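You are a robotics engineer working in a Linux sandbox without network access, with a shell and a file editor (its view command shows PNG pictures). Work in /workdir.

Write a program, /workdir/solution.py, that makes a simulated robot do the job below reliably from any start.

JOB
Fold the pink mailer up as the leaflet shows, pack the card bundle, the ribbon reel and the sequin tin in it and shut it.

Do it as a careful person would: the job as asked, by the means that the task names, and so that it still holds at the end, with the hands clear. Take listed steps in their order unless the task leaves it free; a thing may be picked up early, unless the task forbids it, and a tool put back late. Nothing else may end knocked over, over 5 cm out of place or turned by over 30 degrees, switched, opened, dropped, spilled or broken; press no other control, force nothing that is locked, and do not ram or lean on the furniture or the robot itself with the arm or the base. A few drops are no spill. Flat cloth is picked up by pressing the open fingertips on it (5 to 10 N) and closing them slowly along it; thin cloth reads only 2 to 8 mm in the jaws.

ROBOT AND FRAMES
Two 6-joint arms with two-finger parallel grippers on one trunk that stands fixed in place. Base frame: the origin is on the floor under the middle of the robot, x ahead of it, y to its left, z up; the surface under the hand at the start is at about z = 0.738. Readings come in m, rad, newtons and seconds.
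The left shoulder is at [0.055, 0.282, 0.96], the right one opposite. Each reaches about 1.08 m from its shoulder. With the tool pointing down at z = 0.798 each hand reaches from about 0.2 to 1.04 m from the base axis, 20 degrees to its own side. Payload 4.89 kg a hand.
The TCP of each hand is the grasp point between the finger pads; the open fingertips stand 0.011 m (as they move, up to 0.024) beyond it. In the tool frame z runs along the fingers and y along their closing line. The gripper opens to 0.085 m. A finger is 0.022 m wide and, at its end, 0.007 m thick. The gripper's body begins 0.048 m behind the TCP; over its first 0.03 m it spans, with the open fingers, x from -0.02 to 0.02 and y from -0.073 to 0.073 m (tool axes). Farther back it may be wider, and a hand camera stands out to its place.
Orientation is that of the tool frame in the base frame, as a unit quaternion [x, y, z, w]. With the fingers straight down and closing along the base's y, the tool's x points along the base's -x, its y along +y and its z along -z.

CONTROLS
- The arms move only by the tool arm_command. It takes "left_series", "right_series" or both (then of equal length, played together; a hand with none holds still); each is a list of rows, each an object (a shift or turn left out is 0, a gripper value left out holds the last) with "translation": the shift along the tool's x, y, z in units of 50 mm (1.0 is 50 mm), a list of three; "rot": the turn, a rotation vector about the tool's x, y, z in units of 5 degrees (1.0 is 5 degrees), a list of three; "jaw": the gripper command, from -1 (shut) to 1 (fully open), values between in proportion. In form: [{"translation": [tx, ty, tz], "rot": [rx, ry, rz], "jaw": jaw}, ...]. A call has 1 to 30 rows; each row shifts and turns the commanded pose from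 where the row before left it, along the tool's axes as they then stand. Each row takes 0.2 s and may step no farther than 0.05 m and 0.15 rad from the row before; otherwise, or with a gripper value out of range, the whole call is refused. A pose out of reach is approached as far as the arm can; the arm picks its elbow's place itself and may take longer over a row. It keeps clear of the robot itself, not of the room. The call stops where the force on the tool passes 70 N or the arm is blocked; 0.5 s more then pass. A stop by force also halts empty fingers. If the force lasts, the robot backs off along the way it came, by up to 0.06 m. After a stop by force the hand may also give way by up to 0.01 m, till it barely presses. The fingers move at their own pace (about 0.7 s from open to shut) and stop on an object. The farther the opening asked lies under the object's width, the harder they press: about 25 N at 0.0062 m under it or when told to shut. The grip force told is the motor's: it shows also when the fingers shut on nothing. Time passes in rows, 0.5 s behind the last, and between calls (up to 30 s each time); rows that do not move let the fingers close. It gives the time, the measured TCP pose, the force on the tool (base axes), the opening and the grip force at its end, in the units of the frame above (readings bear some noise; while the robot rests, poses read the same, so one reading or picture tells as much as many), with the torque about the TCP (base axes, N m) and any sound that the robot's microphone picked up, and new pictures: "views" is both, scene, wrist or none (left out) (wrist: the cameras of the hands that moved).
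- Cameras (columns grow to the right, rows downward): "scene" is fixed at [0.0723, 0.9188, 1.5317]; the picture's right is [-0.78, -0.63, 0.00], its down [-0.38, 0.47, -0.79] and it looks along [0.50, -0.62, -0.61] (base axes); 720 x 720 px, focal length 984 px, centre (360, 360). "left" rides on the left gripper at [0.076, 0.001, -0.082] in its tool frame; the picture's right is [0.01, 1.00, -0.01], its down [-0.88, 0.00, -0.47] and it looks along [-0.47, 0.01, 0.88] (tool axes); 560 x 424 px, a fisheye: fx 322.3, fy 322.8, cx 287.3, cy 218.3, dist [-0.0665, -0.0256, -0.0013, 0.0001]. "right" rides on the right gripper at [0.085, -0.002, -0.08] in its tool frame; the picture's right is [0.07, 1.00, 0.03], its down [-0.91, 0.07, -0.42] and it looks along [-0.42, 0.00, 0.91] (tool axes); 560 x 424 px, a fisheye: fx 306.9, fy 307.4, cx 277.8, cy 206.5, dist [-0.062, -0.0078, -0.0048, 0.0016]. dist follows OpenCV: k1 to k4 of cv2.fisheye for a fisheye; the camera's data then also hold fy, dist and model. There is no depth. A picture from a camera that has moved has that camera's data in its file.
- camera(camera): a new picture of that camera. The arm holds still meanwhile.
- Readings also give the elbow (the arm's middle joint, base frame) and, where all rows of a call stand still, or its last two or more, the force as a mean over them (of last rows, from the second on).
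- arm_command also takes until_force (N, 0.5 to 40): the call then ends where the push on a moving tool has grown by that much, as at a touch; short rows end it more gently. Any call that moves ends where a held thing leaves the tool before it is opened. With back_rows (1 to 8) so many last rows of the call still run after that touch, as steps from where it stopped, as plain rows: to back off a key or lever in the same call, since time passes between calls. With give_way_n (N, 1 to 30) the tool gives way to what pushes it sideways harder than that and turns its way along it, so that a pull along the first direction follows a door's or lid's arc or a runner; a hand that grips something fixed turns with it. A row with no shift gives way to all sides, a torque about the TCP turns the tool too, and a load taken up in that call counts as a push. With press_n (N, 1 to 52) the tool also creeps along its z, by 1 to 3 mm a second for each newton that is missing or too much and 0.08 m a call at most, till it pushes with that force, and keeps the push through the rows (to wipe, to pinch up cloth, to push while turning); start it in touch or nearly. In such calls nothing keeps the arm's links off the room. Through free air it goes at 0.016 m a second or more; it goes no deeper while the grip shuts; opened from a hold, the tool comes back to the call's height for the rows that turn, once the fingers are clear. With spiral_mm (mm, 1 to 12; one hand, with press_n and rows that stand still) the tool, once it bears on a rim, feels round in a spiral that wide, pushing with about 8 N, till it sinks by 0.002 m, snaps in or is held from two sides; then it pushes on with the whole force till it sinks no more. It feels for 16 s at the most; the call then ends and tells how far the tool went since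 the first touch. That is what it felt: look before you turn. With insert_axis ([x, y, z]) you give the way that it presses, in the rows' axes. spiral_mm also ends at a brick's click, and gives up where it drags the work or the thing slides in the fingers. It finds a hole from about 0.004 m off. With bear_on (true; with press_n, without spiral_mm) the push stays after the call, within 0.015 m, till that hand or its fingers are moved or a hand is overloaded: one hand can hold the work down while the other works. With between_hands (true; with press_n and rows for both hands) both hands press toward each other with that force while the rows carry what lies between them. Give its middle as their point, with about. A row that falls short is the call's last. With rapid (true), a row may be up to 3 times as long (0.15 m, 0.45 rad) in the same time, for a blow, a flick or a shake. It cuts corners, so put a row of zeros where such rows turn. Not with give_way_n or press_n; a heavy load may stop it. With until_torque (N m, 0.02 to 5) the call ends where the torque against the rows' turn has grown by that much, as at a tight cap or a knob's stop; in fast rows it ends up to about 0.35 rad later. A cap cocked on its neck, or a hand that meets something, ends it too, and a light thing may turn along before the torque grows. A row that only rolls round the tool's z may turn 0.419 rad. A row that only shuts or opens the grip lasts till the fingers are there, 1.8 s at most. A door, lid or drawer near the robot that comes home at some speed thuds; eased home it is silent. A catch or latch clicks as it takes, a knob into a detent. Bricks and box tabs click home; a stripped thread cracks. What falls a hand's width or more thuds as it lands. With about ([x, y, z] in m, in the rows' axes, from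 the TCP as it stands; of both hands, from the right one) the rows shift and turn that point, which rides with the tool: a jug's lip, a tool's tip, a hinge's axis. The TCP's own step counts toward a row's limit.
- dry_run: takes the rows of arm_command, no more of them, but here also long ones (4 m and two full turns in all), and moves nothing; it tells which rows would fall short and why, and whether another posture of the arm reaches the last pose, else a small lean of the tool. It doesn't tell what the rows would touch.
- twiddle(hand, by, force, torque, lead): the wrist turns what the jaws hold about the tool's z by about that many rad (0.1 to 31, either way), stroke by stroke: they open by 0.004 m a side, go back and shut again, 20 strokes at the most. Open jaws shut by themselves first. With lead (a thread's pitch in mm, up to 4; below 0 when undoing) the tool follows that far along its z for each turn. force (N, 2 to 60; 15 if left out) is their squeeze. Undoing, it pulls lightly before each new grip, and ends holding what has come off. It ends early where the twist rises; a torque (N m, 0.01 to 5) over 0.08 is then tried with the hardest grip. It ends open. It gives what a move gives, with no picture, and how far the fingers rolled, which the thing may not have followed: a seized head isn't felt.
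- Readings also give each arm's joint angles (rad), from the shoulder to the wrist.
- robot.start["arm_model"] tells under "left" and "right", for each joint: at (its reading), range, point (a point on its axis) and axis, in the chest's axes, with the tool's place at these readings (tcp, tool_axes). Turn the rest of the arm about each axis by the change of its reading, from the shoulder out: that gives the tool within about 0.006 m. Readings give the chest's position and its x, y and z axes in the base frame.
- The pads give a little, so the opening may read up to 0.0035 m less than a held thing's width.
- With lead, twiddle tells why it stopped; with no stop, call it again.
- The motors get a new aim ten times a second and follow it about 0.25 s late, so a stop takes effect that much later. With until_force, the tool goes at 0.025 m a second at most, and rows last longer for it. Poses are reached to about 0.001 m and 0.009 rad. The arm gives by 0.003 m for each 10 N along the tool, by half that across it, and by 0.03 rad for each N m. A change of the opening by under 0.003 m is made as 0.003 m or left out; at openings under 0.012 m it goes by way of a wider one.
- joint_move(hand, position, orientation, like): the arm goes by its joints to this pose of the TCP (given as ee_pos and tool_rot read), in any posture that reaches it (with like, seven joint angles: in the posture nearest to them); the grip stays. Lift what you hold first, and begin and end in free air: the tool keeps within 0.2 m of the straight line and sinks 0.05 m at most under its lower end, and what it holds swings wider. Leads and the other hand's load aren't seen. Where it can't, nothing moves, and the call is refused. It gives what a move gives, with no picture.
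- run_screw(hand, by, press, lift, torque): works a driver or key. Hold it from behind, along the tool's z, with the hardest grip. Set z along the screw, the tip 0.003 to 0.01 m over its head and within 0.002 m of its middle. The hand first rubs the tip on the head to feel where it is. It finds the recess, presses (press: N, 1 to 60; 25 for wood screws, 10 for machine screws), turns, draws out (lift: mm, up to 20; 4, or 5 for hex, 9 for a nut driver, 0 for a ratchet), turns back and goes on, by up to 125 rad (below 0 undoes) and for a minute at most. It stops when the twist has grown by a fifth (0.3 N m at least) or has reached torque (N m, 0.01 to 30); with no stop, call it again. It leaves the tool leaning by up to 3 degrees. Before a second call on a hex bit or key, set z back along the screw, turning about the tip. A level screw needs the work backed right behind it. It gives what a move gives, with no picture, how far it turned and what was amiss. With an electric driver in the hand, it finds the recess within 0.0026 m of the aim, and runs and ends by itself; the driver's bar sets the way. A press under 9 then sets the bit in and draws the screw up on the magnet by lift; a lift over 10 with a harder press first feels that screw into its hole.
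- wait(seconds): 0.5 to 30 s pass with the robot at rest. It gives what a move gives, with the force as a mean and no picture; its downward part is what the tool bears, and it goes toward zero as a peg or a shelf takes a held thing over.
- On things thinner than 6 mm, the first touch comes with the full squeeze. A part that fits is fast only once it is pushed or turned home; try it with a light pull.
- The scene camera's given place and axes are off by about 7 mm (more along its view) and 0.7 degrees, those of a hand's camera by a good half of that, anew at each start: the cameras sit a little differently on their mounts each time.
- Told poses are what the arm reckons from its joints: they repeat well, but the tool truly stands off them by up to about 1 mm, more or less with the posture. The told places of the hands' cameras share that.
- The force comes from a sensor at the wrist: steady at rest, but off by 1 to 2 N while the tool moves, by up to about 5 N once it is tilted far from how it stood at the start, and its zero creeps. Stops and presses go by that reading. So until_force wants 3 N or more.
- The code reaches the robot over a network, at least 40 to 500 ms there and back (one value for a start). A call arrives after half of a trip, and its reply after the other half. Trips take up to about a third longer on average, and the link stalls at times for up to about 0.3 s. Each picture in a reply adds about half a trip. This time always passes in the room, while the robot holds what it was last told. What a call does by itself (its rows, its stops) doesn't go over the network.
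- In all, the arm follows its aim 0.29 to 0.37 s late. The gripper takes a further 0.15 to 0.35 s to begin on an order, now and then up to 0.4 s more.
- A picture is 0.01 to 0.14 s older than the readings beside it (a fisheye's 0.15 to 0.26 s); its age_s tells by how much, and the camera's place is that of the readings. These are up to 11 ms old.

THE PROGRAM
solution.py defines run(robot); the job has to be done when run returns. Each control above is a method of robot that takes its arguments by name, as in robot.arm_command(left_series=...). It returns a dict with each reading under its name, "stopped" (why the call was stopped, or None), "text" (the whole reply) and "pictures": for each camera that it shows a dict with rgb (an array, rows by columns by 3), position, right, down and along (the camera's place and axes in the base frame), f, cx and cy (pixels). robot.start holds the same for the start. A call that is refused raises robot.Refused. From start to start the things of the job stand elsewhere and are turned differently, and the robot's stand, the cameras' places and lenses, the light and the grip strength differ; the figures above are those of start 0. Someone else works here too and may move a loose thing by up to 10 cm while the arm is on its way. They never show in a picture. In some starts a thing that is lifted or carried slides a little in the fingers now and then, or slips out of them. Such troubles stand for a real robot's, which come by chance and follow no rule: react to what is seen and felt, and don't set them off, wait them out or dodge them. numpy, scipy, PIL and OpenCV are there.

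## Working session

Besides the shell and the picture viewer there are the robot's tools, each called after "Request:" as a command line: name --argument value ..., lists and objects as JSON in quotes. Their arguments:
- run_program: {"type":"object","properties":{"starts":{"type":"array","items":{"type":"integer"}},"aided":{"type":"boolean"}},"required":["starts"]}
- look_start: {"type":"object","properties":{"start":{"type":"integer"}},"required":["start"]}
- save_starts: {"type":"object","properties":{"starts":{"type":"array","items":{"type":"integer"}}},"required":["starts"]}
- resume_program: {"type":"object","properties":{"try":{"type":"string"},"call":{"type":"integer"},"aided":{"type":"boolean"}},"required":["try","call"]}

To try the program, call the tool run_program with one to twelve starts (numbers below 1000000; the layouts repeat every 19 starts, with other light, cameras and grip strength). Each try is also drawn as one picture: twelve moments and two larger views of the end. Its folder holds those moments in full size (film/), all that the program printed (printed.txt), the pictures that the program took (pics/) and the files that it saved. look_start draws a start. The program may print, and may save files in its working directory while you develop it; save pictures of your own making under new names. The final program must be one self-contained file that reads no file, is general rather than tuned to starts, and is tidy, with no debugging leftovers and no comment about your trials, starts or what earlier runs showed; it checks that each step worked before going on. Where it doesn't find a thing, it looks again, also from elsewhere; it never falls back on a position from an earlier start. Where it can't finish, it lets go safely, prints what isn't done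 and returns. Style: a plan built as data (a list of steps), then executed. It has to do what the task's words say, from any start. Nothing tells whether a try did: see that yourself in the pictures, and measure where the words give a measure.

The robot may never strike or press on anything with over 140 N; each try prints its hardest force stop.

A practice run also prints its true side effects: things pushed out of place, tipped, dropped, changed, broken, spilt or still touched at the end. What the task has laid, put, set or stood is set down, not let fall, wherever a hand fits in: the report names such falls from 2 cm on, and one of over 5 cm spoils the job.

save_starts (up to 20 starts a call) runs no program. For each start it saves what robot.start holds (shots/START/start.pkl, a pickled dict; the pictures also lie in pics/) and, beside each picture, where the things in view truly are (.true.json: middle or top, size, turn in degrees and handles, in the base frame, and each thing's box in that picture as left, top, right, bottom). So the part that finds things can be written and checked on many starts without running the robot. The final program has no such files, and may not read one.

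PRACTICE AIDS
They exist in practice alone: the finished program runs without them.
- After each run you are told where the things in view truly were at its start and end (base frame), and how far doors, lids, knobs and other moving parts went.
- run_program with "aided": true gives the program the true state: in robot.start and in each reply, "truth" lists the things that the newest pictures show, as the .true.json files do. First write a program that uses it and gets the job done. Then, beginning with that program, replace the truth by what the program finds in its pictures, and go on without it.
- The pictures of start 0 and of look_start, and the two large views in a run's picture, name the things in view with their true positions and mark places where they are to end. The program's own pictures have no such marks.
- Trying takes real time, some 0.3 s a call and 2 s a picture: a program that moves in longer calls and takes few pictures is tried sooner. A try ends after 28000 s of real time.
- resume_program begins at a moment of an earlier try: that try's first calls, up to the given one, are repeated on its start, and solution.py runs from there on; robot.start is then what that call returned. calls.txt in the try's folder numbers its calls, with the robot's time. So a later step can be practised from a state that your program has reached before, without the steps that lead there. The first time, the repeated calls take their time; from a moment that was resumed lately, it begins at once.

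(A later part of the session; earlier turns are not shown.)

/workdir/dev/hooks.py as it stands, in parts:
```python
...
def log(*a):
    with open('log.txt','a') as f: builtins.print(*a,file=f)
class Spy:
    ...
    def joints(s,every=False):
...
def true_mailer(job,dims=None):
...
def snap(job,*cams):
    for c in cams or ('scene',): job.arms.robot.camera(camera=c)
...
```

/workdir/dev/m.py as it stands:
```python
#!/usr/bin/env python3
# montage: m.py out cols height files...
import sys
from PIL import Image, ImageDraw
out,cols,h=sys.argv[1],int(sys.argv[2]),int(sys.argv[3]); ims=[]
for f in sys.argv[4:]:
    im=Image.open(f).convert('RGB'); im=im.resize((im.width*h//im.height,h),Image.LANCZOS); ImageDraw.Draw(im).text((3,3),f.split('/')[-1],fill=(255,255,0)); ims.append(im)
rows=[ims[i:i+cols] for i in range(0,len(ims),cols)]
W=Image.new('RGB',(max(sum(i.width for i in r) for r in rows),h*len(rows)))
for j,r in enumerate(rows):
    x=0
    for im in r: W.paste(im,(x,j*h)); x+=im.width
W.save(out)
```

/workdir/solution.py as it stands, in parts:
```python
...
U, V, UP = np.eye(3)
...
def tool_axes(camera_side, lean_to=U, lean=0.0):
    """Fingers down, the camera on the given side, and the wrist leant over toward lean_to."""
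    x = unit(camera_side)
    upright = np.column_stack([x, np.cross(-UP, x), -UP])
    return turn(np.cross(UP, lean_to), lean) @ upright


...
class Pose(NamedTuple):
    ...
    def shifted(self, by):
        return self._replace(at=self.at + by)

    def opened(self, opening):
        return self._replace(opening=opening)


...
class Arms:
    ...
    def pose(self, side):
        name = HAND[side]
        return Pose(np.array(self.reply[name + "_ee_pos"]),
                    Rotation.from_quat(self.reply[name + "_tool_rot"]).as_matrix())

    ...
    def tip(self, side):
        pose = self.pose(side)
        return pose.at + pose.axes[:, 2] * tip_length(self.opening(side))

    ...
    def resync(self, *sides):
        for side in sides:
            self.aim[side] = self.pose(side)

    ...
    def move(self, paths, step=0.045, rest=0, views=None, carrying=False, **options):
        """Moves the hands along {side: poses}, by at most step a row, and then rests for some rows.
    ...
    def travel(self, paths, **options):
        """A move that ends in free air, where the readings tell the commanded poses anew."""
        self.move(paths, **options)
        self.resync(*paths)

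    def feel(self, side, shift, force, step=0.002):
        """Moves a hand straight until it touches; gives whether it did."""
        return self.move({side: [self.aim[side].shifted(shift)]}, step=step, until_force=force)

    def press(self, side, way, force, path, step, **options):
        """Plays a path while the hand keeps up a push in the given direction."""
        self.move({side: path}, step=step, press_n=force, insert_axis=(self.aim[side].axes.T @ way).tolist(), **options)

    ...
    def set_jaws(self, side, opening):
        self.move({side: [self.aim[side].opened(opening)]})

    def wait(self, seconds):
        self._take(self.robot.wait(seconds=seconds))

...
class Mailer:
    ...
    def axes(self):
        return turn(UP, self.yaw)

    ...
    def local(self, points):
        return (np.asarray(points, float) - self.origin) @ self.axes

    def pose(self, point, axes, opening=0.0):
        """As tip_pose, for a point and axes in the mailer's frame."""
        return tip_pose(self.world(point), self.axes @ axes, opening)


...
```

```bash
cd /workdir && cat src/d_fold.py && cat dev/hooks.py dev/build.py
```

```text
# ------------------------------------------------------------ basic moves

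@dataclass
class Job:
    """What the steps share."""
    arms: Arms
    mailer: Optional[Mailer] = None
    holder: Optional[int] = None     # the hand that is pressing the mailer down
    lifter: int = LEFT               # the hand that raises the back wall


def route(job, side, goal, height):
    """A path that keeps the TCP this high over the table until it is above the goal."""
    level = job.mailer.origin[2] + height
    start, over = (pose.shifted(UP * max(0.0, level - pose.at[2])) for pose in (job.arms.aim[side], goal))
    path = job.arms.swing(side, start, over)
    if start.at[2] > job.arms.aim[side].at[2]:
        path.insert(0, start)
    return path + [goal] if over.at[2] > goal.at[2] else path


def standby(job, side):
    """Where a hand waits, out of the other one's way."""
    origin = job.mailer.origin
    spot = np.array([np.clip(origin[0] - 0.1, 0.45, 0.6), origin[1] + side * 0.33, origin[2] + 0.2])
    return Pose(spot, tool_axes(toward(180 - side * 50)))


def let_go(job):
    """The holding hand eases off."""
    if job.holder is not None:
        side, job.holder = job.holder, None
        if 0.0005 < job.arms.opening(side) < 0.012:
            job.arms.set_jaws(side, 0.04)
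        job.arms.travel({side: [job.arms.aim[side].shifted(UP * 0.04)]}, step=0.02)


def hold_down(job, side, pose, force, other_path=None):
    """Sets a hand on the mailer and leaves it pressing; the other one may travel meanwhile."""
    paths = {side: route(job, side, pose.shifted(UP * 0.006), job.mailer.height + 0.06)}
    if other_path:
        paths[-side] = other_path
    job.arms.travel(paths)
    job.arms.bear_down(side, force)
    job.holder = side


def prise_pose(mailer, edge, normal, camera_side):
    """Shut fingers upright, just over the table beside a cut edge."""
    return mailer.pose(edge + normal * (PAD_HALF + 0.006) + UP * 0.006, tool_axes(camera_side))


def prise_up(job, side, normal, squeeze, arc):
    """Lifts a flat wall by friction on a cut edge, so far that it stays off the table.

    The hand starts from prise_pose, pushes on the edge with the force squeeze and follows the arc of that edge.
    """
    arms, mailer = job.arms, job.mailer
    start, outward = arms.aim[side], mailer.axes @ normal
    for attempt in range(4):
        arms.feel(side, -UP * (mailer.local(arms.tip(side))[2] + 0.005), 3)
        foot = arms.aim[side].shifted(UP * 0.0003)
        arms.press(side, -outward, squeeze + attempt, [foot], 0.003, rest=9)
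        arms.move({side: [foot.shifted(mailer.axes @ (point - arc[0])) for point in arc[1:]]})
        loaded = arms.force(side)
        arms.travel({side: [arms.aim[side].shifted(UP * 0.015 + outward * 0.012)]})
        if (loaded - arms.force(side)) @ outward > 1.8:
            return
        arms.travel({side: [start.shifted(UP * (arms.aim[side].at[2] - start.at[2])), start]})
    raise Failed("the card kept slipping off the fingertips")


def pushing(mailer, panel, point, angle, axes):
    """The pose in which shut fingertips, behind a point of a panel, hold it at this angle."""
    inward = mailer.placing(panel, {panel: angle})[0] @ UP
    corner = axes @ (np.tanh(4 * inward @ axes) * [PAD_HALF, PAD_THICK, 0])
    return mailer.pose(mailer.folded(panel, point, {panel: angle}) - corner, axes)


# ---------------------------------------------------------- the tray's folds

OVERFOLD = 133      # a crease keeps only some of its fold, so walls are folded this far
SETTING_TIME = 6    # and held there for this many seconds


def back_wall_moves(job, side):
    """The poses with which this hand raises the back wall, by the lid's wing on its side."""
    mailer = job.mailer
    spot = np.array([-0.02, -side * 0.03, BOARD])
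    home = mailer.axes.T @ job.arms.homeward(-side, mailer.world(spot))
    holds = [mailer.pose(spot, tool_axes(home, home, lean)) for lean in (20, 10, 0)]
    hold = next((pose for pose in holds if job.arms.slack(-side, [pose]) > 0.02), holds[0])

    normal = toward(side * 20)
    edge = np.array([mailer.tuck_line - 0.0145, side * (mailer.wing_line + 0.024), 0])
    prise = prise_pose(mailer, edge, normal, -normal)

    axes = tool_axes(-side * V, side * V, 50)
    reach = mailer.lid_line + 0.6 * mailer.width

    def under_wing(angle, depth):
        point = [reach, side * (mailer.wing_line + mailer.wing_depth - depth), 0]
        return mailer.pose(mailer.folded(BACK, point, {BACK: angle}) - U * OPEN / 2, axes, OPEN)

    scoop = [under_wing(*way) for way in ((6, -0.02), (6, 0.016), (20, 0.018), (35, 0.02), (50, 0.024), (70, 0.028))]
    return hold, (edge, normal), prise, scoop


def wing_grip(mailer, side, angle):
    """The pose of a hand that has a flat wing in its jaws, with the back wall at this angle."""
    point = [mailer.lid_line + 0.53 * mailer.width, side * (mailer.wing_line + mailer.wing_depth - 0.036), BOARD / 2]
    axes = turn(-V, angle - 90) @ tool_axes(-side * V, side * V, 50)
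    return mailer.pose(mailer.folded(BACK, point, {BACK: angle}), axes)


def choose_lifter(job):
    """The hand that raises the back wall with more room to spare."""
    def room(side):
        hold, _, prise, scoop = back_wall_moves(job, side)
        poses = [prise] + scoop + [wing_grip(job.mailer, side, 90)]
        apart = min(np.linalg.norm(mine - other) for pose in poses
                    for mine in job.arms.limbs(side, pose) for other in job.arms.limbs(-side, hold))
        skew = side * wrapped(job.mailer.yaw - heading(job.mailer.origin))
        return min(job.arms.slack(side, poses + [wing_grip(job.mailer, side, OVERFOLD)]),
                   job.arms.slack(-side, [hold]), apart - 0.16, 0.05 + 0.001 * skew)

    return max(HAND, key=room)


def raise_back_wall(job):
    arms, mailer = job.arms, job.mailer
    side = job.lifter = choose_lifter(job)
    hold, (edge, normal), prise, scoop = back_wall_moves(job, side)
    hold_down(job, -side, hold, 32, route(job, side, prise, 0.12))
    arc = [mailer.folded(LID, edge, {BACK: angle, LID: min(angle, 16)}) for angle in np.linspace(0, 6.6, 14) ** 2]
    prise_up(job, side, normal, 11, arc)
    over = scoop[0].shifted(UP * 0.11)
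    arms.travel({side: arms.swing(side, arms.aim[side], over) + [scoop[0]]})
    arms.move({side: scoop[1:]}, step=0.02)
    arms.move({side: [wing_grip(mailer, side, 90)]}, rest=5)
    if not 0.0005 < arms.opening(side) < 0.006:
        raise Failed("the lid's wing is not in the jaws")
    let_go(job)
    arms.travel({-side: route(job, -side, standby(job, -side), 0.08)})
    arms.move({side: [wing_grip(mailer, side, angle) for angle in np.linspace(90, OVERFOLD + 4, 7)[1:]]})
    arms.wait(SETTING_TIME)
    arms.move({side: [wing_grip(mailer, side, angle) for angle in np.linspace(OVERFOLD, 78, 8)]})
    mailer.folds[BACK] = 72


def release_wing(job):
    arms, side = job.arms, job.lifter
    arms.set_jaws(side, 0.06)
    clear = arms.aim[side].shifted(-arms.aim[side].axes[:, 2] * 0.08)
    arms.travel({side: [clear] + arms.swing(side, clear, standby(job, side))})


def raise_front_wall(job, side):
    arms, mailer = job.arms, job.mailer
    hold = mailer.pose([mailer.width / 2 - 0.04, side * 0.012, BOARD + 0.006], tool_axes(-side * V, -side * V, 35))
    edge = np.array([-mailer.width / 2 - mailer.height, side * 0.023, 0])
    hold_down(job, -side, hold, 46, route(job, side, prise_pose(mailer, edge, -U, -U), 0.12))
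    prise_up(job, side, -U, 14, [mailer.folded(FRONT, edge, {FRONT: angle}) for angle in np.linspace(0, 50, 16)])

    def under(angle, share):
        axes = tool_axes(-U, -U, 20)
        point = mailer.folded(FRONT, edge + U * (1 - share) * mailer.height, {FRONT: angle})
        return mailer.pose(point + axes[:, 0] * PAD_HALF, axes)

    arms.travel({side: [under(35, 1.3), under(9, 1.12)]})
    fold = ((10, 0.9), (25, 0.85), (45, 0.78), (65, 0.75), (85, 0.75), (105, 0.78), (120, 0.8), (OVERFOLD, 0.8))
    arms.move({side: [under(*way) for way in fold]}, step=0.012)
    arms.wait(SETTING_TIME)
    arms.travel({side: [under(105, 0.8), under(75, 0.85), under(65, 1.4)]}, step=0.03)
    mailer.folds[FRONT] = 75


def brace(job, side, other_goal):
    """Sets this hand on the floor, with its linkage spread to keep the long walls from passing upright."""
    mailer = job.mailer
    if job.holder == side:
        job.arms.travel({-side: route(job, -side, other_goal, mailer.height + 0.05)})
        return
    let_go(job)
    pose = mailer.pose([0, side * 0.03, BOARD + 0.003], tool_axes(side * V, side * V, 15),
                       mailer.width + 0.008 - 2 * HEEL)
    job.arms.move({side: route(job, side, pose.shifted(mailer.axes @ (side * V * 0.12 + UP * 0.12)), mailer.height + 0.05),
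                   -side: [job.arms.aim[-side].shifted(UP * 0.08)]})
    hold_down(job, side, pose, 30, route(job, -side, other_goal, mailer.height + 0.05))


def ear_sweep(mailer, kind, side):
    """The poses in which a fingertip swings an ear in, well past square."""
    end = 1 if kind == "back ear" else -1
    point = np.array([end * (mailer.width / 2 + 0.03), side * (mailer.ear_line + mailer.ear_length - 0.014), 0])
    poses = []
    for angle in (-35, 0, 25, 50, 75, 100, 120, 140, 160):
        dodge = np.interp(angle, (0, 70, 160), (-15, 0, 25 if end > 0 else 5))
        axes = turn(-end * V, dodge) @ tool_axes(side * V, side * V, 32)
        poses.append(pushing(mailer, (kind, side), point, angle, axes))
    return poses


def fold_ears(job, side):
    arms, mailer = job.arms, job.mailer
    out, ahead = mailer.axes @ (side * V), mailer.axes @ U
    mailer.folds.update({FRONT: 72, BACK: 69})
    beside = mailer.pose([0, side * (mailer.length / 2 + 0.1), mailer.height], tool_axes(side * V, side * V, 32))
    brace(job, -side, beside)
    for kind in ("back ear", "front ear"):
        sweep = ear_sweep(mailer, kind, side)
        arms.travel({side: [sweep[0].shifted(out * 0.06), sweep[0]]})
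        arms.move({side: sweep[1:]}, step=0.015)
        arms.wait(SETTING_TIME / 2)
        lifted = sweep[-2].shifted(UP * (mailer.height - 0.01))
        arms.travel({side: [sweep[-2], lifted, beside.shifted(UP * 0.03), beside]})
        mailer.folds[kind, side] = 88


def front_grip(mailer, side, angle):
    """The pose of a hand that has the front wall in its jaws at this angle."""
    point = [-mailer.width / 2 - mailer.height + 0.032, side * 0.04, BOARD / 2]
    return mailer.pose(mailer.folded(FRONT, point, {FRONT: angle}), turn(V, angle - 90) @ tool_axes(side * V, side * V, 10))


def pinch_front_wall(job, side, other_goal, angle=75):
    """This hand takes the front wall in its jaws, while the other one goes to its goal."""
    arms, mailer = job.arms, job.mailer
    let_go(job)
    grip = front_grip(mailer, side, angle)
    ready = grip.opened(0.055)
    arms.travel({side: route(job, side, ready.shifted(-grip.axes[:, 2] * 0.05), 2 * mailer.height + 0.04) + [ready],
                 -side: route(job, -side, other_goal, mailer.height + 0.05)})
    arms.move({side: [grip]}, rest=4)
    if not 0.0005 < arms.opening(side) < 0.006:
        raise Failed("the front wall is not in the jaws")
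    job.holder = side


def raise_side_wall(job, side):
    arms, mailer = job.arms, job.mailer
    wall, out = ("outer", side), side * V
    axes = tool_axes(out, out, 35)

    def under(angle, inset):
        point = mailer.folded(wall, out * (mailer.side_end - inset), {wall: angle})
        return mailer.pose(point + axes[:, 0] * PAD_HALF, axes)

    if job.holder == side:
        let_go(job)
        arms.travel({side: route(job, side, under(45, -0.1), mailer.height + 0.05)})
    pinch_front_wall(job, -side, under(6.5, -0.02))
    level = arms.aim[-side]
    pivot, tilt = mailer.world(-out * mailer.roll_line), turn(mailer.axes @ U, side * 5.5)
    arms.move({-side: [Pose(pivot + tilt @ (level.at - pivot), tilt @ level.axes)]}, step=0.006)
    arms.move({side: [under(9, 0.012)]}, step=0.015)
    arms.move({side: [under(angle, 0.018) for angle in (20, 35, 50, 65, 80, 92, 102)],
               -side: [arms.aim[-side], level]}, step=0.015)
    arms.wait(SETTING_TIME / 2)
    arms.travel({side: [under(75, 0.018), under(48, 0.015), under(40, -0.03)]}, step=0.03)
    mailer.folds[wall] = 55


def square_walls(job, side):
    """Open fingertips on both ears of this side draw the long walls upright and hold the box down."""
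    arms, mailer = job.arms, job.mailer
    let_go(job)
    axes = tool_axes(side * V, side * V, 0)
    pose = mailer.pose([0, side * mailer.ear_line, mailer.height + 0.014], axes, OPEN)
    arms.travel({side: route(job, side, pose, mailer.height + 0.05)})
    arms.press(side, -UP, 10, [], 0.002, rest=6)
    for opening in (0.07, 0.055, 0.04, 0.028):
        arms.press(side, -UP, 10, [arms.aim[side].opened(opening)], 0.002, rest=4)
    arms.press(side, -UP, 20, [], 0.002, rest=4, bear_on=True)
    arms.resync(side)
    job.holder = side


ROLL_REACH = 0.042      # how far beyond the rim a finger bears on the inner wall


def rolling(mailer, side, angle):
    """The pose in which the inner one of two open fingers has a side wall rolled in by this angle in all."""
    folds = {("outer", side): min(angle, 90), ("rim", side): np.clip(angle - 90, 0, 75),
             ("inner", side): max(angle - 165, 0)}
    back_of_finger = PAD_THICK * (angle <= 180)
    point = side * (mailer.roll_line + 0.0066 + ROLL_REACH + back_of_finger) * V
    touch = mailer.folded(("inner", side), point, folds)
    opening = ROLL_REACH - 0.009 if angle <= 180 else mailer.length / 2 + 0.007 - side * touch[1]
    axes = turn(-V, 8) @ tool_axes(-U, side * V, max(0, 90 - angle) / 2)
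    return mailer.pose(touch + side * axes[:, 1] * (back_of_finger + opening / 2) + UP * 0.0015, axes, opening)


def roll_side_wall(job, side):
    arms, mailer = job.arms, job.mailer
    approach = route(job, side, rolling(mailer, side, 30), mailer.height + 0.1)
    first = ("inner", -side) not in mailer.folds
    if first:
        arms.travel({side: approach})
        arms.move({-side: [front_grip(mailer, -side, 89)]}, step=0.004)
    else:
        let_go(job)
        grip = mailer.pose([0, -side * mailer.ear_line, mailer.height - 0.03], tool_axes(-U, -U, 8))
        arms.travel({side: approach, -side: route(job, -side, grip.opened(0.03), mailer.height + 0.05)})
        arms.move({-side: [grip]}, rest=3)
        job.holder = -side
    arms.move({side: [rolling(mailer, side, angle) for angle in range(50, 171, 20)]}, step=0.01)
    flat = arms.aim[side]
    arms.move({side: [rolling(mailer, side, 172).shifted(-UP * 0.011)]}, step=0.002)
    if first:
        square_walls(job, -side)
    arms.wait(SETTING_TIME / 2)
    arms.move({side: [flat] * 2 + [rolling(mailer, side, 181).shifted(UP * 0.008)] * 4}, step=0.006)
    clicks = arms.clicks
    for angles in ((190, 205), (220, 235), (250, 262)):
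        arms.move({side: [rolling(mailer, side, angle) for angle in angles]}, step=0.005)
    grip = mailer.pose([0, side * mailer.ear_line, mailer.height - ROLL_REACH + 0.004], tool_axes(-U, -U, 8))
    arms.move({side: [grip]}, rest=4)
    for depth in (3,6,9,12,0):
        if arms.clicks == clicks or not depth: arms.move({side: [grip.shifted(-UP * 0.001*depth)]}, step=0.002)
    if arms.clicks == clicks: raise Failed("no click")
    arms.set_jaws(side, 0.03)
    arms.travel({side: [arms.aim[side].shifted(UP * (ROLL_REACH + 0.03))]})
    mailer.folds.update({("outer", side): 90, ("rim", side): 90, ("inner", side): 90})


# ===== development hooks =====
import builtins, time as _time, pickle as _pickle, base64 as _b64, traceback as _tb, sys as _sys
def log(*a):
    with open('log.txt','a') as f: builtins.print(*a,file=f)
class Spy:
    def __init__(s,robot,n0):
        s.r=robot; s.start=robot.start; s.Refused=robot.Refused; s.n=n0; s.T={}; s.job=None; s.old={}; s.note(robot.start); s.verbose=True
    def note(s,r):
        for t in r.get('truth',[]): s.T[t['name'].replace('pink mailer','').strip()]=t
    def joints(s,every=False):
        ab={'front wall':'F','back wall':'B','lid':'lid','tuck flap':'tuck'}
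        for sd in ('left','right'):
            for k,v in (('front ear','fe'),('back ear','be'),('outer wall','o'),('wall top','t'),('inner wall','i'),('lid wing','w')): ab[sd+' '+k]=sd[0].upper()+v
        out=[]
        for k,v in ab.items():
            if k in s.T and (abs(s.T[k]['now']-s.old.get(k,0))>=1.5 or every and abs(s.T[k]['now'])>1): out.append(f"{v}={s.T[k]['now']:.0f}"); s.old[k]=s.T[k]['now']
        if '' in s.T and s.job and s.job.mailer:
            m=s.T['']; M=s.job.mailer; d=M.local(m['centre'])*1000; st=np.array([*d,wrapped(m['yaw']+90-M.yaw),m['tilt']])
            if every or np.abs(st-s.old.get('',0)).max()>1.3: out.append(f"|box({d[0]:.0f},{d[1]:.0f},{d[2]:.0f}) y{st[3]:.0f} t{m['tilt']}"); s.old['']=st
        return ' '.join(out)
    def __getattr__(s,name):
        f=getattr(s.r,name)
        def call(**k):
            r=f(**k); s.n+=1; s.note(r)
            fr=_sys._getframe(1)
            while 'self' in fr.f_locals: fr=fr.f_back
            o=f"{s.n} {fr.f_code.co_name[:12]}:{fr.f_lineno-fr.f_code.co_firstlineno} "
            for sd,h in HAND.items():
                if (h+'_series' in k or name=='wait') and s.job and s.job.mailer:
                    A=s.job.mailer.axes; F=A.T@r[h+'_ft_force']; e=A.T@(r[h+'_ee_pos']-s.job.arms.aim[sd].at)*1000
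                    o+=f"{h[0]}"+(f" F({F[0]:.0f},{F[1]:.0f},{F[2]:.0f})" if np.abs(F).max()>1.8 else '')+(f" e({e[0]:.0f},{e[1]:.0f},{e[2]:.0f})" if np.abs(e).max()>1.5 else '')+(f" o{r[h+'_opening']*1000:.1f}" if r[h+'_opening']>0.0002 else '')+"; "
                elif s.job and s.job.mailer and name!='camera' and np.abs(r[h+'_ft_force']).max()>6:
                    A=s.job.mailer.axes; F=A.T@r[h+'_ft_force']; d=A.T@np.subtract(r[h+'_ee_pos'],s.job.arms.reply[h+'_ee_pos'])*1000
                    if np.abs(F-s.old.get(h,0)).max()>2.5 or np.abs(d).max()>1: o+=f"[{h[0]} F({F[0]:.0f},{F[1]:.0f},{F[2]:.0f})"+(f" d({d[0]:.0f},{d[1]:.0f},{d[2]:.0f})" if np.abs(d).max()>1 else '')+"] "; s.old[h]=F
            extra=[l for l in r['text'].split('\n') if l and not l.startswith(('time','left_','right_','chest','left joints','right joints')) and 'picture' not in l and 'camera' not in l]
            extra=['touch' if 'as much as was asked' in e else 'LEFT-TOOL' if 'left the tool' in e else e[:130] for e in extra]
            if s.verbose or [e for e in extra if e!='touch']: log(o+s.joints(),*extra)
            return r
        return call
def true_mailer(job,dims=None):
    T=job.arms.robot.T; m=T['']; a=m['yaw']+90
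    for p,q,add in (('right outer wall','left outer wall',-90),):
        if p in T and q in T:
            b=heading(np.subtract(T[q]['pivot'],T[p]['pivot']))+add
            if abs(wrapped(b-a))<1: a+=wrapped(b-a)/2
    o=np.array(m['centre'])-[0,0,0.0013]
    if job.mailer is None:
        H=2*np.linalg.norm(np.subtract(T['back wall']['centre'],T['back wall']['pivot']))
        for sd in ('left','right'):
            if sd+' wall top' in T and sd+' outer wall' in T: H=np.linalg.norm(np.subtract(T[sd+' wall top']['pivot'],T[sd+' outer wall']['pivot']))+0.0005
        job.mailer=Mailer(o,a,m['size'][0],m['size'][1],H)
    else: job.mailer.origin=o; job.mailer.yaw=a
def snap(job,*cams):
    for c in cams or ('scene',): job.arms.robot.camera(camera=c)
def dev_run(robot,steps,state=None,n0=0,verbose=True):
    spy=Spy(robot,n0); spy.verbose=verbose; job=Job(Arms(spy)); spy.job=job; t0=_time.time()
    if state:
        d=_pickle.loads(_b64.b64decode(state)); job.arms.aim={k:Pose(*v) for k,v in d.pop('aim').items()}
        spy.T={**d.pop('T'),**spy.T}
        for k,v in d.items(): setattr(job,k,thaw(v))
    for step in steps:
        log('==',step[0].__name__,step[1:],f"t={job.arms.reply['time']:.0f} real={_time.time()-t0:.0f} call={spy.n}",spy.joints(True))
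        try: step[0](job,*step[1:])
        except Exception as e:
            log('FAILED',repr(e) if isinstance(e,Failed) else _tb.format_exc()); break
        d={k:freeze(v) for k,v in vars(job).items() if k!='arms'}; d['aim']={k:tuple(v) for k,v in job.arms.aim.items()}; d['T']=spy.T
        open(f'state_{spy.n}.txt','w').write(_b64.b64encode(_pickle.dumps(d)).decode())
    log('== end',f"t={job.arms.reply['time']:.0f} real={_time.time()-t0:.0f} call={spy.n}",spy.joints(True))
    return job
def freeze(v):
    if hasattr(v,'__dataclass_fields__'): return ('@',type(v).__name__,{k:freeze(x) for k,x in vars(v).items()})
    if isinstance(v,dict): return {k:freeze(x) for k,x in v.items()}
    if isinstance(v,list): return [freeze(x) for x in v]
    return v
def thaw(v):
    if isinstance(v,tuple) and len(v)==3 and isinstance(v[0],str) and v[0]=='@': return globals()[v[1]](**{k:thaw(x) for k,x in v[2].items()})
    if isinstance(v,dict): return {k:thaw(x) for k,x in v.items()}
    if isinstance(v,list): return [thaw(x) for x in v]
    return v
#!/usr/bin/env python3
"""build.py final | build.py 'steps' [run call]"""
import sys,glob,os
os.chdir('/workdir')
src=''.join(open(f).read() for f in sorted(glob.glob('src/*.py')))
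if sys.argv[1]!='final':
    state,n0=None,0
    if len(sys.argv)>2:
        n0=int(sys.argv[3]); state=open(glob.glob(f'runs/{sys.argv[2]}*/**/state_{n0}.txt',recursive=True)[0]).read()
    src+=open('dev/hooks.py').read()+(open('dev/extra.py').read() if os.path.exists('dev/extra.py') else '')+f"\ndef run(robot):\n    return dev_run(robot,[{sys.argv[1]}],{state!r},{n0})\n"
compile(src,'solution.py','exec'); open('solution.py','w').write(src)
```

```bash
cd /workdir && ls runs/030_start0 runs/030_start0/* | head -60; cat runs/030_start0/log.txt 2>/dev/null || dev/l; cat shots/0/pics/*scene*.true.json | head -150
```

```text
runs/030_start0/calls.txt
runs/030_start0/film.png
runs/030_start0/log.txt
runs/030_start0/printed.txt
runs/030_start0/solution.py

runs/030_start0:
calls.txt
film
film.png
log.txt
printed.txt
solution.py

runs/030_start0/film:
00_214s.png
01_214s.png
02_228s.png
03_228s.png
04_241s.png
05_241s.png
06_255s.png
07_255s.png
08_269s.png
09_269s.png
10_283s.png
11_283s.png
== roll_side_wall (1,) t=217 real=0 call=80 F=74 B=64 lid=4 Lfe=88 Lbe=88 Lo=51 Lt=1 Li=1 Rfe=93 Rbe=86 Ro=50 Rt=1 Ri=1 Rw=30 |box(0,0,1) y-0 t0
81 roll_side_wa:5 l o32.6; 
82 roll_side_wa:6 r o2.7; F=88
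83 roll_side_wa:13 l F(-0,1,3) o33.3; Lfe=90 Lbe=98 Lo=90 Lt=44 Li=37
84 roll_side_wa:15 l F(-4,2,16) e(-0,-0,6) o34.3; Lt=41 Li=50
85 let_go:5 [l F(-3,2,16)] r o40.1; 
86 let_go:6 r o40.1; 
87 square_walls:6 r o85.3;  LEFT-TOOL
88 square_walls:6 r o85.3; 
89 square_walls:7 r F(-1,-0,4) e(1,1,-15) o86.0; Lbe=96 Li=49
90 square_walls:9 r F(-6,-1,10) e(-0,0,-13) o72.1; F=92 Lbe=93
91 square_walls:9 r F(-5,0,10) e(-0,0,-10) o56.4; Lbe=90 Rw=28
92 square_walls:9 r F(-1,0,9) e(2,1,-12) o41.1; lid=0 Lt=43 Rw=20
93 square_walls:9 r F(-2,-1,2) e(1,1,-12) o28.6; lid=2 LEFT-TOOL
94 square_walls:9 r F(-2,-0,8) e(1,1,-13) o28.9; lid=-0 Li=47
95 square_walls:10 r F(-2,0,14) e(1,2,-18) o30.9; lid=-6 Ro=46 Rw=14
96 roll_side_wa:18 l o33.3; r F(-2,2,17) e(-0,-0,-6) o32.3; lid=-8 Rbe=88 Rw=12
97 roll_side_wa:19 l o56.1; [r F(-5,1,19) d(-0,0,-1)] Lt=40 Li=45
98 roll_side_wa:22 l F(0,-1,2) o52.7; [r F(-6,0,22)] Lt=48 Li=67 |box(2,-0,0) y-0 t0
99 roll_side_wa:22 l F(1,-2,2) o38.4; [r F(-4,1,19)] Li=95
100 roll_side_wa:22 l F(-1,-3,1) o20.7; Li=120
101 roll_side_wa:24 l o9.2; Lt=58 Li=122
102 roll_side_wa:26 l F(-2,2,7) e(-0,0,2) o9.2; 
103 roll_side_wa:26 l F(-4,3,14) e(-0,0,5) o9.2; 
104 roll_side_wa:26 l F(-5,3,21) e(-0,0,8) o9.2; Lt=60 Li=120
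105 roll_side_wa:26 l F(-8,4,28) e(-0,0,11) o9.2; [r F(-2,2,19)] 
106 roll_side_wa:26 l F(2,-0,-0) o9.2; 
FAILED Failed('no click')
== end t=283 real=101 call=106 F=91 B=64 lid=-8 Lfe=90 Lbe=90 Lo=90 Lt=60 Li=119 Rfe=93 Rbe=88 Ro=46 Rt=1 Ri=1 Rw=13 |box(1,-1,0) y-0 t0
{"time_s": 0.0, "things": [{"name": "pink mailer", "centre": [0.604, 0.19, 0.739], "size": [0.203, 0.128, 0.003], "yaw": -88.0, "tilt": 0, "foot_top_z": [0.738, 0.741], "box": [305, 376, 489, 509]}, {"name": "card bundle", "centre": [0.778, -0.031, 0.751], "size": [0.081, 0.052, 0.016], "yaw": 53.0, "tilt": 0, "foot_top_z": [0.743, 0.76], "box": [363, 283, 428, 320]}, {"name": "pink mailer inside", "top": [0.609, 0.19, 0.741], "size": [0.159, 0.101], "yaw": -88.0}, {"name": "ribbon reel", "centre": [0.815, -0.127, 0.751], "size": [0.046, 0.046, 0.016], "yaw": 34.0, "tilt": 0, "foot_top_z": [0.743, 0.759], "box": [398, 253, 429, 278]}, {"name": "sequin tin", "centre": [0.805, -0.198, 0.752], "size": [0.044, 0.044, 0.018], "yaw": -122.0, "tilt": 0, "foot_top_z": [0.743, 0.761], "box": [437, 236, 460, 260]}, {"name": "pink mailer left front ear", "centre": [0.506, 0.313, 0.739], "handles": [[0.508, 0.336, 0.739]], "moves": "turns", "axis": [1.0, 0.03, 0.0], "pivot": [0.505, 0.285, 0.739], "now": -0.0, "shut_open": [90.0, 0.0], "box": [370, 508, 442, 558]}, {"name": "pink mailer left outer wall", "centre": [0.599, 0.323, 0.739], "moves": "turns", "axis": [1.0, 0.03, 0.0], "pivot": [0.6, 0.292, 0.739], "now": 0.0, "shut_open": [90.0, 0.0], "box": [269, 462, 395, 544]}, {"name": "pink mailer front wall", "centre": [0.509, 0.186, 0.739], "moves": "turns", "axis": [-0.03, 1.0, 0.0], "pivot": [0.54, 0.188, 0.739], "now": 0.0, "shut_open": [90.0, 0.0], "box": [397, 415, 532, 532]}, {"name": "pink mailer left wall top",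 "centre": [0.598, 0.358, 0.739], "moves": "turns", "axis": [1.0, 0.03, 0.0], "pivot": [0.598, 0.354, 0.739], "now": 0.0, "shut_open": [90.0, 0.0], "box": [269, 493, 359, 546]}, {"name": "pink mailer left inner wall", "centre": [0.597, 0.392, 0.739], "handles": [[0.596, 0.415, 0.739]], "moves": "turns", "axis": [1.0, 0.03, 0.0], "pivot": [0.598, 0.361, 0.739], "now": 0.0, "shut_open": [90.0, 0.0], "box": [234, 497, 356, 580]}, {"name": "pink mailer left back ear", "centre": [0.694, 0.32, 0.739], "handles": [[0.69, 0.342, 0.739]], "moves": "turns", "axis": [1.0, 0.03, 0.0], "pivot": [0.696, 0.292, 0.739], "now": 0.0, "shut_open": [90.0, 0.0], "box": [245, 440, 305, 488]}, {"name": "pink mailer back wall", "centre": [0.7, 0.193, 0.739], "moves": "turns", "axis": [0.03, -1.0, 0.0], "pivot": [0.668, 0.192, 0.739], "now": -0.0, "shut_open": [90.0, 0.0], "box": [267, 360, 402, 461]}, {"name": "pink mailer right front ear", "centre": [0.514, 0.06, 0.739], "handles": [[0.518, 0.038, 0.739]], "moves": "turns", "axis": [-1.0, -0.03, 0.0], "pivot": [0.512, 0.088, 0.739], "now": -0.0, "shut_open": [90.0, 0.0], "box": [490, 392, 542, 433]}, {"name": "pink mailer right outer wall", "centre": [0.609, 0.056, 0.739], "moves": "turns", "axis": [-1.0, -0.03, 0.0], "pivot": [0.608, 0.088, 0.739], "now": 0.0, "shut_open": [90.0, 0.0], "box": [404, 353, 515, 414]}, {"name": "mug", "centre": [0.685, -0.416, 0.789], "size": [0.125, 0.084, 0.103], "yaw": -142.0, "tilt": 0, "foot_top_z": [0.738, 0.84], "handles": [[0.639, -0.452, 0.798]], "box": [545, 155, 627, 236]}, {"name": "pink mailer left lid wing", "centre": [0.789, 0.31, 0.739], "handles": [[0.801, 0.333, 0.739]], "moves": "turns", "axis": [1.0, 0.03, 0.0], "pivot": [0.788, 0.287, 0.739], "now": 0.0, "shut_open": [90.0, 0.0], "box": [184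, 400, 269, 445]}]}
```

View /workdir/runs/030_start0/film.png

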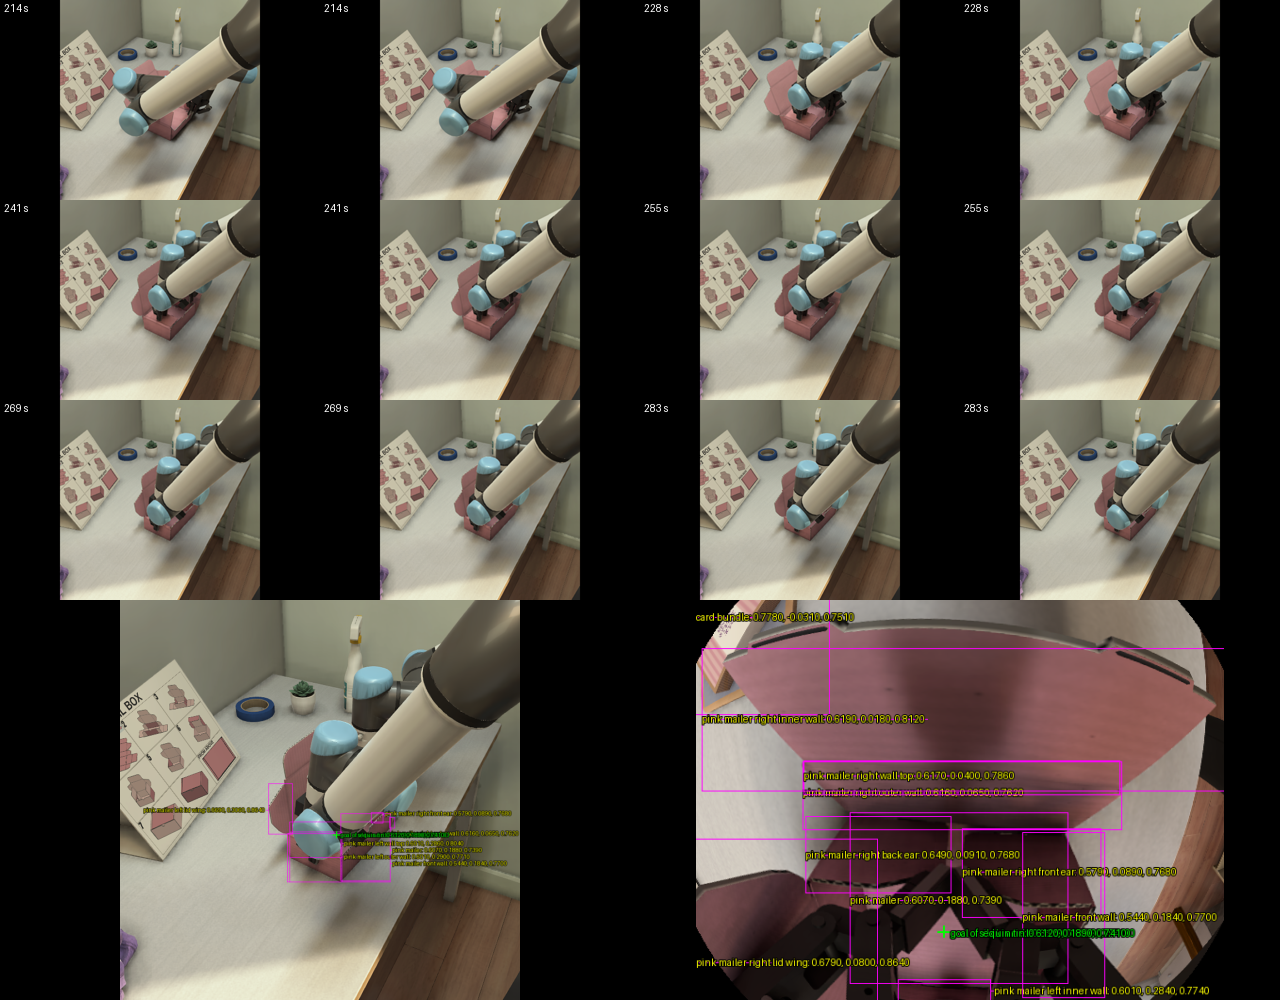

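```bash
cd /workdir && python3 - <<'E'
s=open('dev/hooks.py').read()
s=s.replace("""        for t in r.get('truth',[]): s.T[t['name'].replace('pink mailer','').strip()]=t
""","""        new={t['name'].replace('pink mailer','').strip():t for t in r.get('truth',[])}
        s.T.update(new)
        if s.job and s.job.mailer:
            for w,sg in (('back',1),('front',-1)):
                ax=[s.job.mailer.axes.T@new[k]['axis'] for k in ('left '+w+' ear','right '+w+' ear') if k in new]
                if w+' wall' not in new and ax and w+' wall' in s.T:
                    a=sum(x*np.sign(x[2]+1e-9) for x in ax); s.T[w+' wall']=dict(s.T[w+' wall'],now=float(np.degrees(np.arctan2(a[2],sg*a[0])))%180 if a[2]>.05 else 0)
""")
open('dev/hooks.py','w').write(s)
E
cat > dev/extra.py <<'E'
def xp(job):
    arms,m=job.arms,job.mailer; side=1
    arms.resync(1,-1); true_mailer(job)
    J=lambda: log('   ',arms.robot.joints(True))
    arms.wait(0.5); J()
    arms.set_jaws(1,0.013); J()
    arms.travel({-1:[arms.aim[-1].shifted(UP*0.02)]},step=0.003); J()
    arms.travel({-1:[arms.aim[-1].shifted(UP*0.05+m.axes@(-V*0.05))]}); J()
    ax=tool_axes(-U,-U,30)
    def P(z): return m.pose([0.035,side*m.ear_line,z],ax,0.013)
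    arms.move({1:[P(0.03)]},step=0.01); J()
    arms.feel(1,-UP*0.024,6); log('tip',m.local(arms.tip(1))*1000); J()
    for f in (20,35,50):
        arms.press(1,-UP,f,[],0.002,rest=6); log('tip',m.local(arms.tip(1))*1000); J()
    arms.press(1,-UP,50,[arms.aim[1].opened(0)],0.002,rest=6); J()
    snap(job,'scene','left','right')
E
dev/build.py '(xp,)' 024 80 && sed -i 's/,80)$/,101)/' solution.py && tail -c 100 solution.py; cat dev/l
```

```text
0vGp++mWMA3lhd5RHQCgAAAAAAACMBHRpbHSUSwCMCmZvb3RfdG9wX3qUXZQoRz/nnbItDlYERz/nxqfvnbItZXV1dS4=',101)
#!/bin/bash
d=$(ls -d /workdir/runs/* | tail -1); echo $d; cat $(find $d -name log.txt)
```

Request:
resume_program --try "030_start0" --call 101 --aided true

```text
start 0: the program ran to its end; ended at 296 s after 14 calls; force stops 0; side effects: hm mailer is still touched; hm mailer left side is still touched; hm mailer left roll is still touched; hm mailer left inner is still touched; picture: runs/031_start0/film.png
truly, at the start (base frame, m): pink mailer middle [0.604, 0.19, 0.739], turned -88.0 degrees; card bundle middle [0.778, -0.031, 0.751], turned 53.0 degrees; pink mailer inside top [0.609, 0.19, 0.741], turned -88.0 degrees; ribbon reel middle [0.815, -0.127, 0.751], turned 34.0 degrees; sequin tin middle [0.805, -0.198, 0.752], turned -122.0 degrees; pink mailer left front ear middle [0.506, 0.313, 0.739], turned to -0.0 degrees (shut 90.0, open 0.0); pink mailer left outer wall middle [0.599, 0.323, 0.739], turned to 0.0 degrees (shut 90.0, open 0.0); pink mailer front wall middle [0.509, 0.186, 0.739], turned to 0.0 degrees (shut 90.0, open 0.0); pink mailer left wall top middle [0.598, 0.358, 0.739], turned to 0.0 degrees (shut 90.0, open 0.0); pink mailer left inner wall middle [0.597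, 0.392, 0.739], turned to 0.0 degrees (shut 90.0, open 0.0); pink mailer left back ear middle [0.694, 0.32, 0.739], turned to 0.0 degrees (shut 90.0, open 0.0); pink mailer back wall middle [0.7, 0.193, 0.739], turned to -0.0 degrees (shut 90.0, open 0.0); pink mailer right front ear middle [0.514, 0.06, 0.739], turned to -0.0 degrees (shut 90.0, open 0.0); pink mailer right outer wall middle [0.609, 0.056, 0.739], turned to 0.0 degrees (shut 90.0, open 0.0); mug middle [0.685, -0.416, 0.789], turned -142.0 degrees; pink mailer left lid wing middle [0.789, 0.31, 0.739], turned to 0.0 degrees (shut 90.0, open 0.0)
truly, at the end (base frame, m): pink mailer middle [0.639, 0.189, 0.739], turned -88.0 degrees; card bundle middle [0.778, -0.031, 0.751], turned 53.0 degrees; ribbon reel middle [0.815, -0.127, 0.751], turned 34.0 degrees; sequin tin middle [0.805, -0.198, 0.752], turned -122.0 degrees; pink mailer left outer wall middle [0.635, 0.291, 0.771], turned to 89.9 degrees (shut 90.0, open 0.0); pink mailer left inner wall middle [0.635, 0.284, 0.773], turned to 109.4 degrees (shut 90.0, open 0.0); pink mailer left front ear middle [0.596, 0.287, 0.772], turned to 89.6 degrees (shut 90.0, open 0.0); pink mailer left wall top middle [0.635, 0.288, 0.803], turned to 69.5 degrees (shut 90.0, open 0.0); pink mailer right inner wall middle [0.645, 0.018, 0.811], turned to 1.1 degrees (shut 90.0, open 0.0); pink mailer right wall top middle [0.644, 0.041, 0.786], turned to 1.1 degrees (shut 90.0, open 0.0); pink mailer right lid wing middle [0.713, 0.08, 0.865], turned to 22.1 degrees (shut 90.0, open 0.0); pink mailer right front ear middle [0.603, 0.089, 0.772], turned to 89.5 degrees (shut 90.0, open 0.0); pink mailer right outer wall middle [0.643, 0.065, 0.762], turned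 to 45.1 degrees (shut 90.0, open 0.0); pink mailer front wall middle [0.571, 0.187, 0.77], turned to 83.3 degrees (shut 90.0, open 0.0); pink mailer right back ear middle [0.682, 0.09, 0.772], turned to 84.6 degrees (shut 90.0, open 0.0); pink mailer back wall middle [0.706, 0.192, 0.771], turned to 83.3 degrees (shut 90.0, open 0.0)
truly, parts that move: pink mailer left front ear turns from 90 (shut) to 0 (open) degrees: -0 at the start, -0 to 90.2 on the way, 89.6 at the end; pink mailer left outer wall turns from 90 (shut) to 0 (open) degrees: 0 at the start, 0 to 90.5 on the way, 89.9 at the end; pink mailer front wall turns from 90 (shut) to 0 (open) degrees: 0 at the start, 0 to 92.1 on the way, 83.3 at the end; pink mailer left wall top turns from 90 (shut) to 0 (open) degrees: 0 at the start, 0 to 69.5 on the way, 69.5 at the end; pink mailer left inner wall turns from 90 (shut) to 0 (open) degrees: 0 at the start, 0 to 121.9 on the way, 109.4 at the end; pink mailer left back ear turns from 90 (shut) to 0 (open) degrees: 0 at the start, 0 to 97.6 on the way, 89.6 at the end; pink mailer back wall turns from 90 (shut) to 0 (open) degrees: -0 at the start, -0 to 84.3 on the way, 83.3 at the end; pink mailer right front ear turns from 90 (shut) to 0 (open) degrees: -0 at the start, -0 to 93.3 on the way, 89.5 at the end
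```

```bash
cd /workdir && dev/l
```

```text
/workdir/runs/031_start0
== xp () t=274 real=0 call=101 F=91 B=64 lid=4 Lfe=90 Lbe=90 Lo=90 Lt=58 Li=122 Rfe=93 Rbe=88 Ro=46 Rt=1 Ri=1 Rw=13 |box(1,-1,0) y-0 t0
102 xp:4 l o9.2; r F(-3,0,20) o34.3; B=91
    F=91 B=91 lid=4 Lfe=90 Lbe=90 Lo=90 Lt=58 Li=121 Rfe=93 Rbe=88 Ro=46 Rt=1 Ri=1 Rw=13 |box(0,0,1) y0 t0
103 xp:5 l F(-0,-2,1) o13.3; [r F(-1,0,19)] Lt=56 Li=120
    F=91 B=91 lid=4 Lfe=90 Lbe=90 Lo=90 Lt=56 Li=120 Rfe=93 Rbe=88 Ro=46 Rt=1 Ri=1 Rw=13 |box(1,-0,1) y0 t0
104 xp:6 r F(-1,0,2) e(-1,-1,-8) o30.3; F=86 B=85 Lt=52 Rfe=90 Rbe=86 Rw=22 |box(0,2,1) y0 t0
    F=86 B=85 lid=4 Lfe=90 Lbe=90 Lo=90 Lt=52 Li=121 Rfe=90 Rbe=86 Ro=46 Rt=1 Ri=1 Rw=22 |box(0,2,1) y0 t0
105 xp:7 r e(-0,1,-2) o27.2;  LEFT-TOOL
106 xp:7 r o27.2; 
    F=85 B=85 lid=4 Lfe=90 Lbe=90 Lo=90 Lt=52 Li=121 Rfe=90 Rbe=85 Ro=46 Rt=1 Ri=1 Rw=22 |box(0,2,1) y0 t0
107 xp:10 l o13.9; |box(29,0,1) y-3 t0
    F=84 B=84 lid=4 Lfe=90 Lbe=90 Lo=90 Lt=51 Li=122 Rfe=90 Rbe=85 Ro=45 Rt=1 Ri=1 Rw=22 |box(29,0,1) y-3 t0
108 xp:11 l e(0,0,12) o13.9; Lt=55 Li=120 |box(33,1,1) y-1 t0 touch
tip [35.028744   98.41538513 17.88829823]
    F=84 B=84 lid=4 Lfe=90 Lbe=90 Lo=90 Lt=55 Li=120 Rfe=90 Rbe=85 Ro=45 Rt=1 Ri=1 Rw=22 |box(33,1,1) y-1 t0
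109 xp:13 l F(1,2,19) e(-0,0,-8) o15.3; F=83 B=83 Lt=63 Li=112 |box(31,-0,1) y-2 t0
tip [34.60042377 98.35528601  9.68154814]
    F=83 B=83 lid=4 Lfe=90 Lbe=90 Lo=90 Lt=63 Li=112 Rfe=90 Rbe=85 Ro=45 Rt=1 Ri=1 Rw=22 |box(31,-0,1) y-2 t0
110 xp:13 l F(-1,1,36) e(-0,-1,-9) o12.2; Lt=69 Li=108
tip [34.25418189 97.77492391  8.48238563]
    F=83 B=83 lid=4 Lfe=90 Lbe=90 Lo=90 Lt=69 Li=108 Rfe=90 Rbe=85 Ro=45 Rt=1 Ri=1 Rw=22 |box(31,-0,1) y-2 t0
111 xp:13 l F(-1,2,50) e(-1,-1,-10) o12.2; 
tip [33.9214278  97.84022355  8.00873041]
    F=83 B=83 lid=4 Lfe=90 Lbe=90 Lo=90 Lt=69 Li=108 Rfe=90 Rbe=85 Ro=45 Rt=1 Ri=1 Rw=22 |box(31,-0,1) y-2 t0
112 xp:14 l F(10,4,45) e(0,0,-10) o11.2; 
    F=83 B=83 lid=4 Lfe=90 Lbe=90 Lo=90 Lt=70 Li=109 Rfe=90 Rbe=85 Ro=45 Rt=1 Ri=1 Rw=22 |box(32,-1,1) y-2 t0
113 snap:1  taken
114 snap:1  taken
115 snap:1  taken
== end t=295 real=36 call=115 F=83 B=83 lid=4 Lfe=90 Lbe=90 Lo=90 Lt=70 Li=109 Rfe=90 Rbe=85 Ro=45 Rt=1 Ri=1 Rw=22 |box(32,-1,1) y-2 t0
```

```bash
cd /workdir && ls runs/031_start0/pics; dev/m.py /tmp/a.png 3 560 runs/031_start0/pics/11[3-5]*.png
```

```text
156_scene.json
156_scene.png
157_left.json
157_left.png
158_right.json
158_right.pngTraceback (most recent call last):
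  File "/workdir/dev/m.py", line 7, in <module>
    im=Image.open(f).convert('RGB'); im=im.resize((im.width*h//im.height,h),Image.LANCZOS); ImageDraw.Draw(im).text((3,3),f.split('/')[-1],fill=(255,255,0)); ims.append(im)
       ~~~~~~~~~~^^^
    fp = builtins.open(filename, "rb")
FileNotFoundError: [Errno 2] No such file or directory: 'runs/031_start0/pics/11[3-5]*.png'
```

View /tmp/a.png

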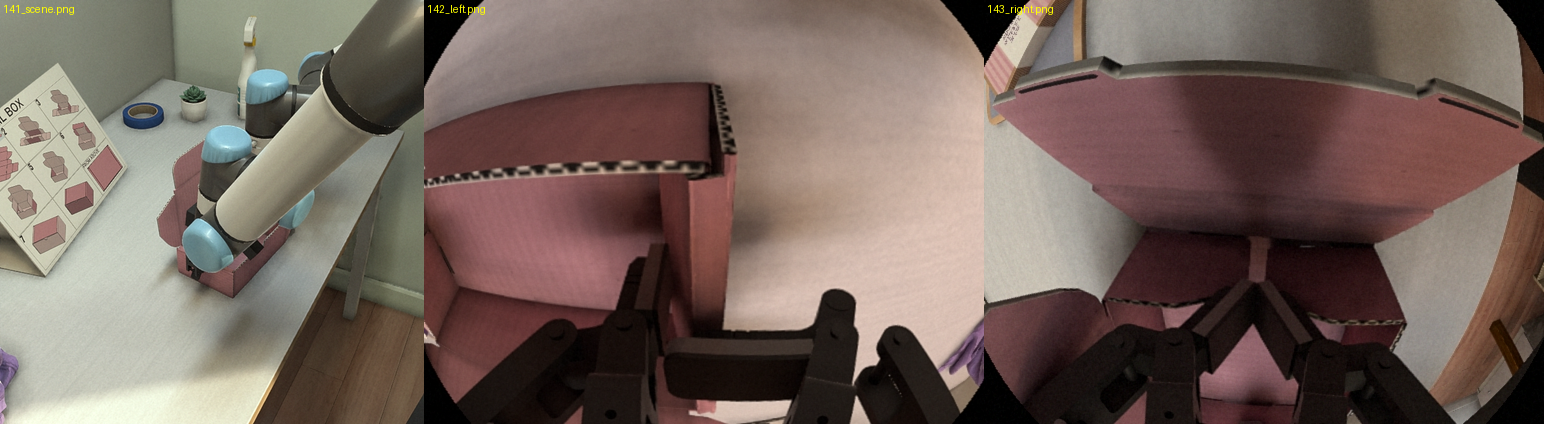

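```bash
cd /workdir && dev/m.py /tmp/a.png 3 560 runs/031_start0/pics/15[6-8]*.png
```

```text
(no output)
```

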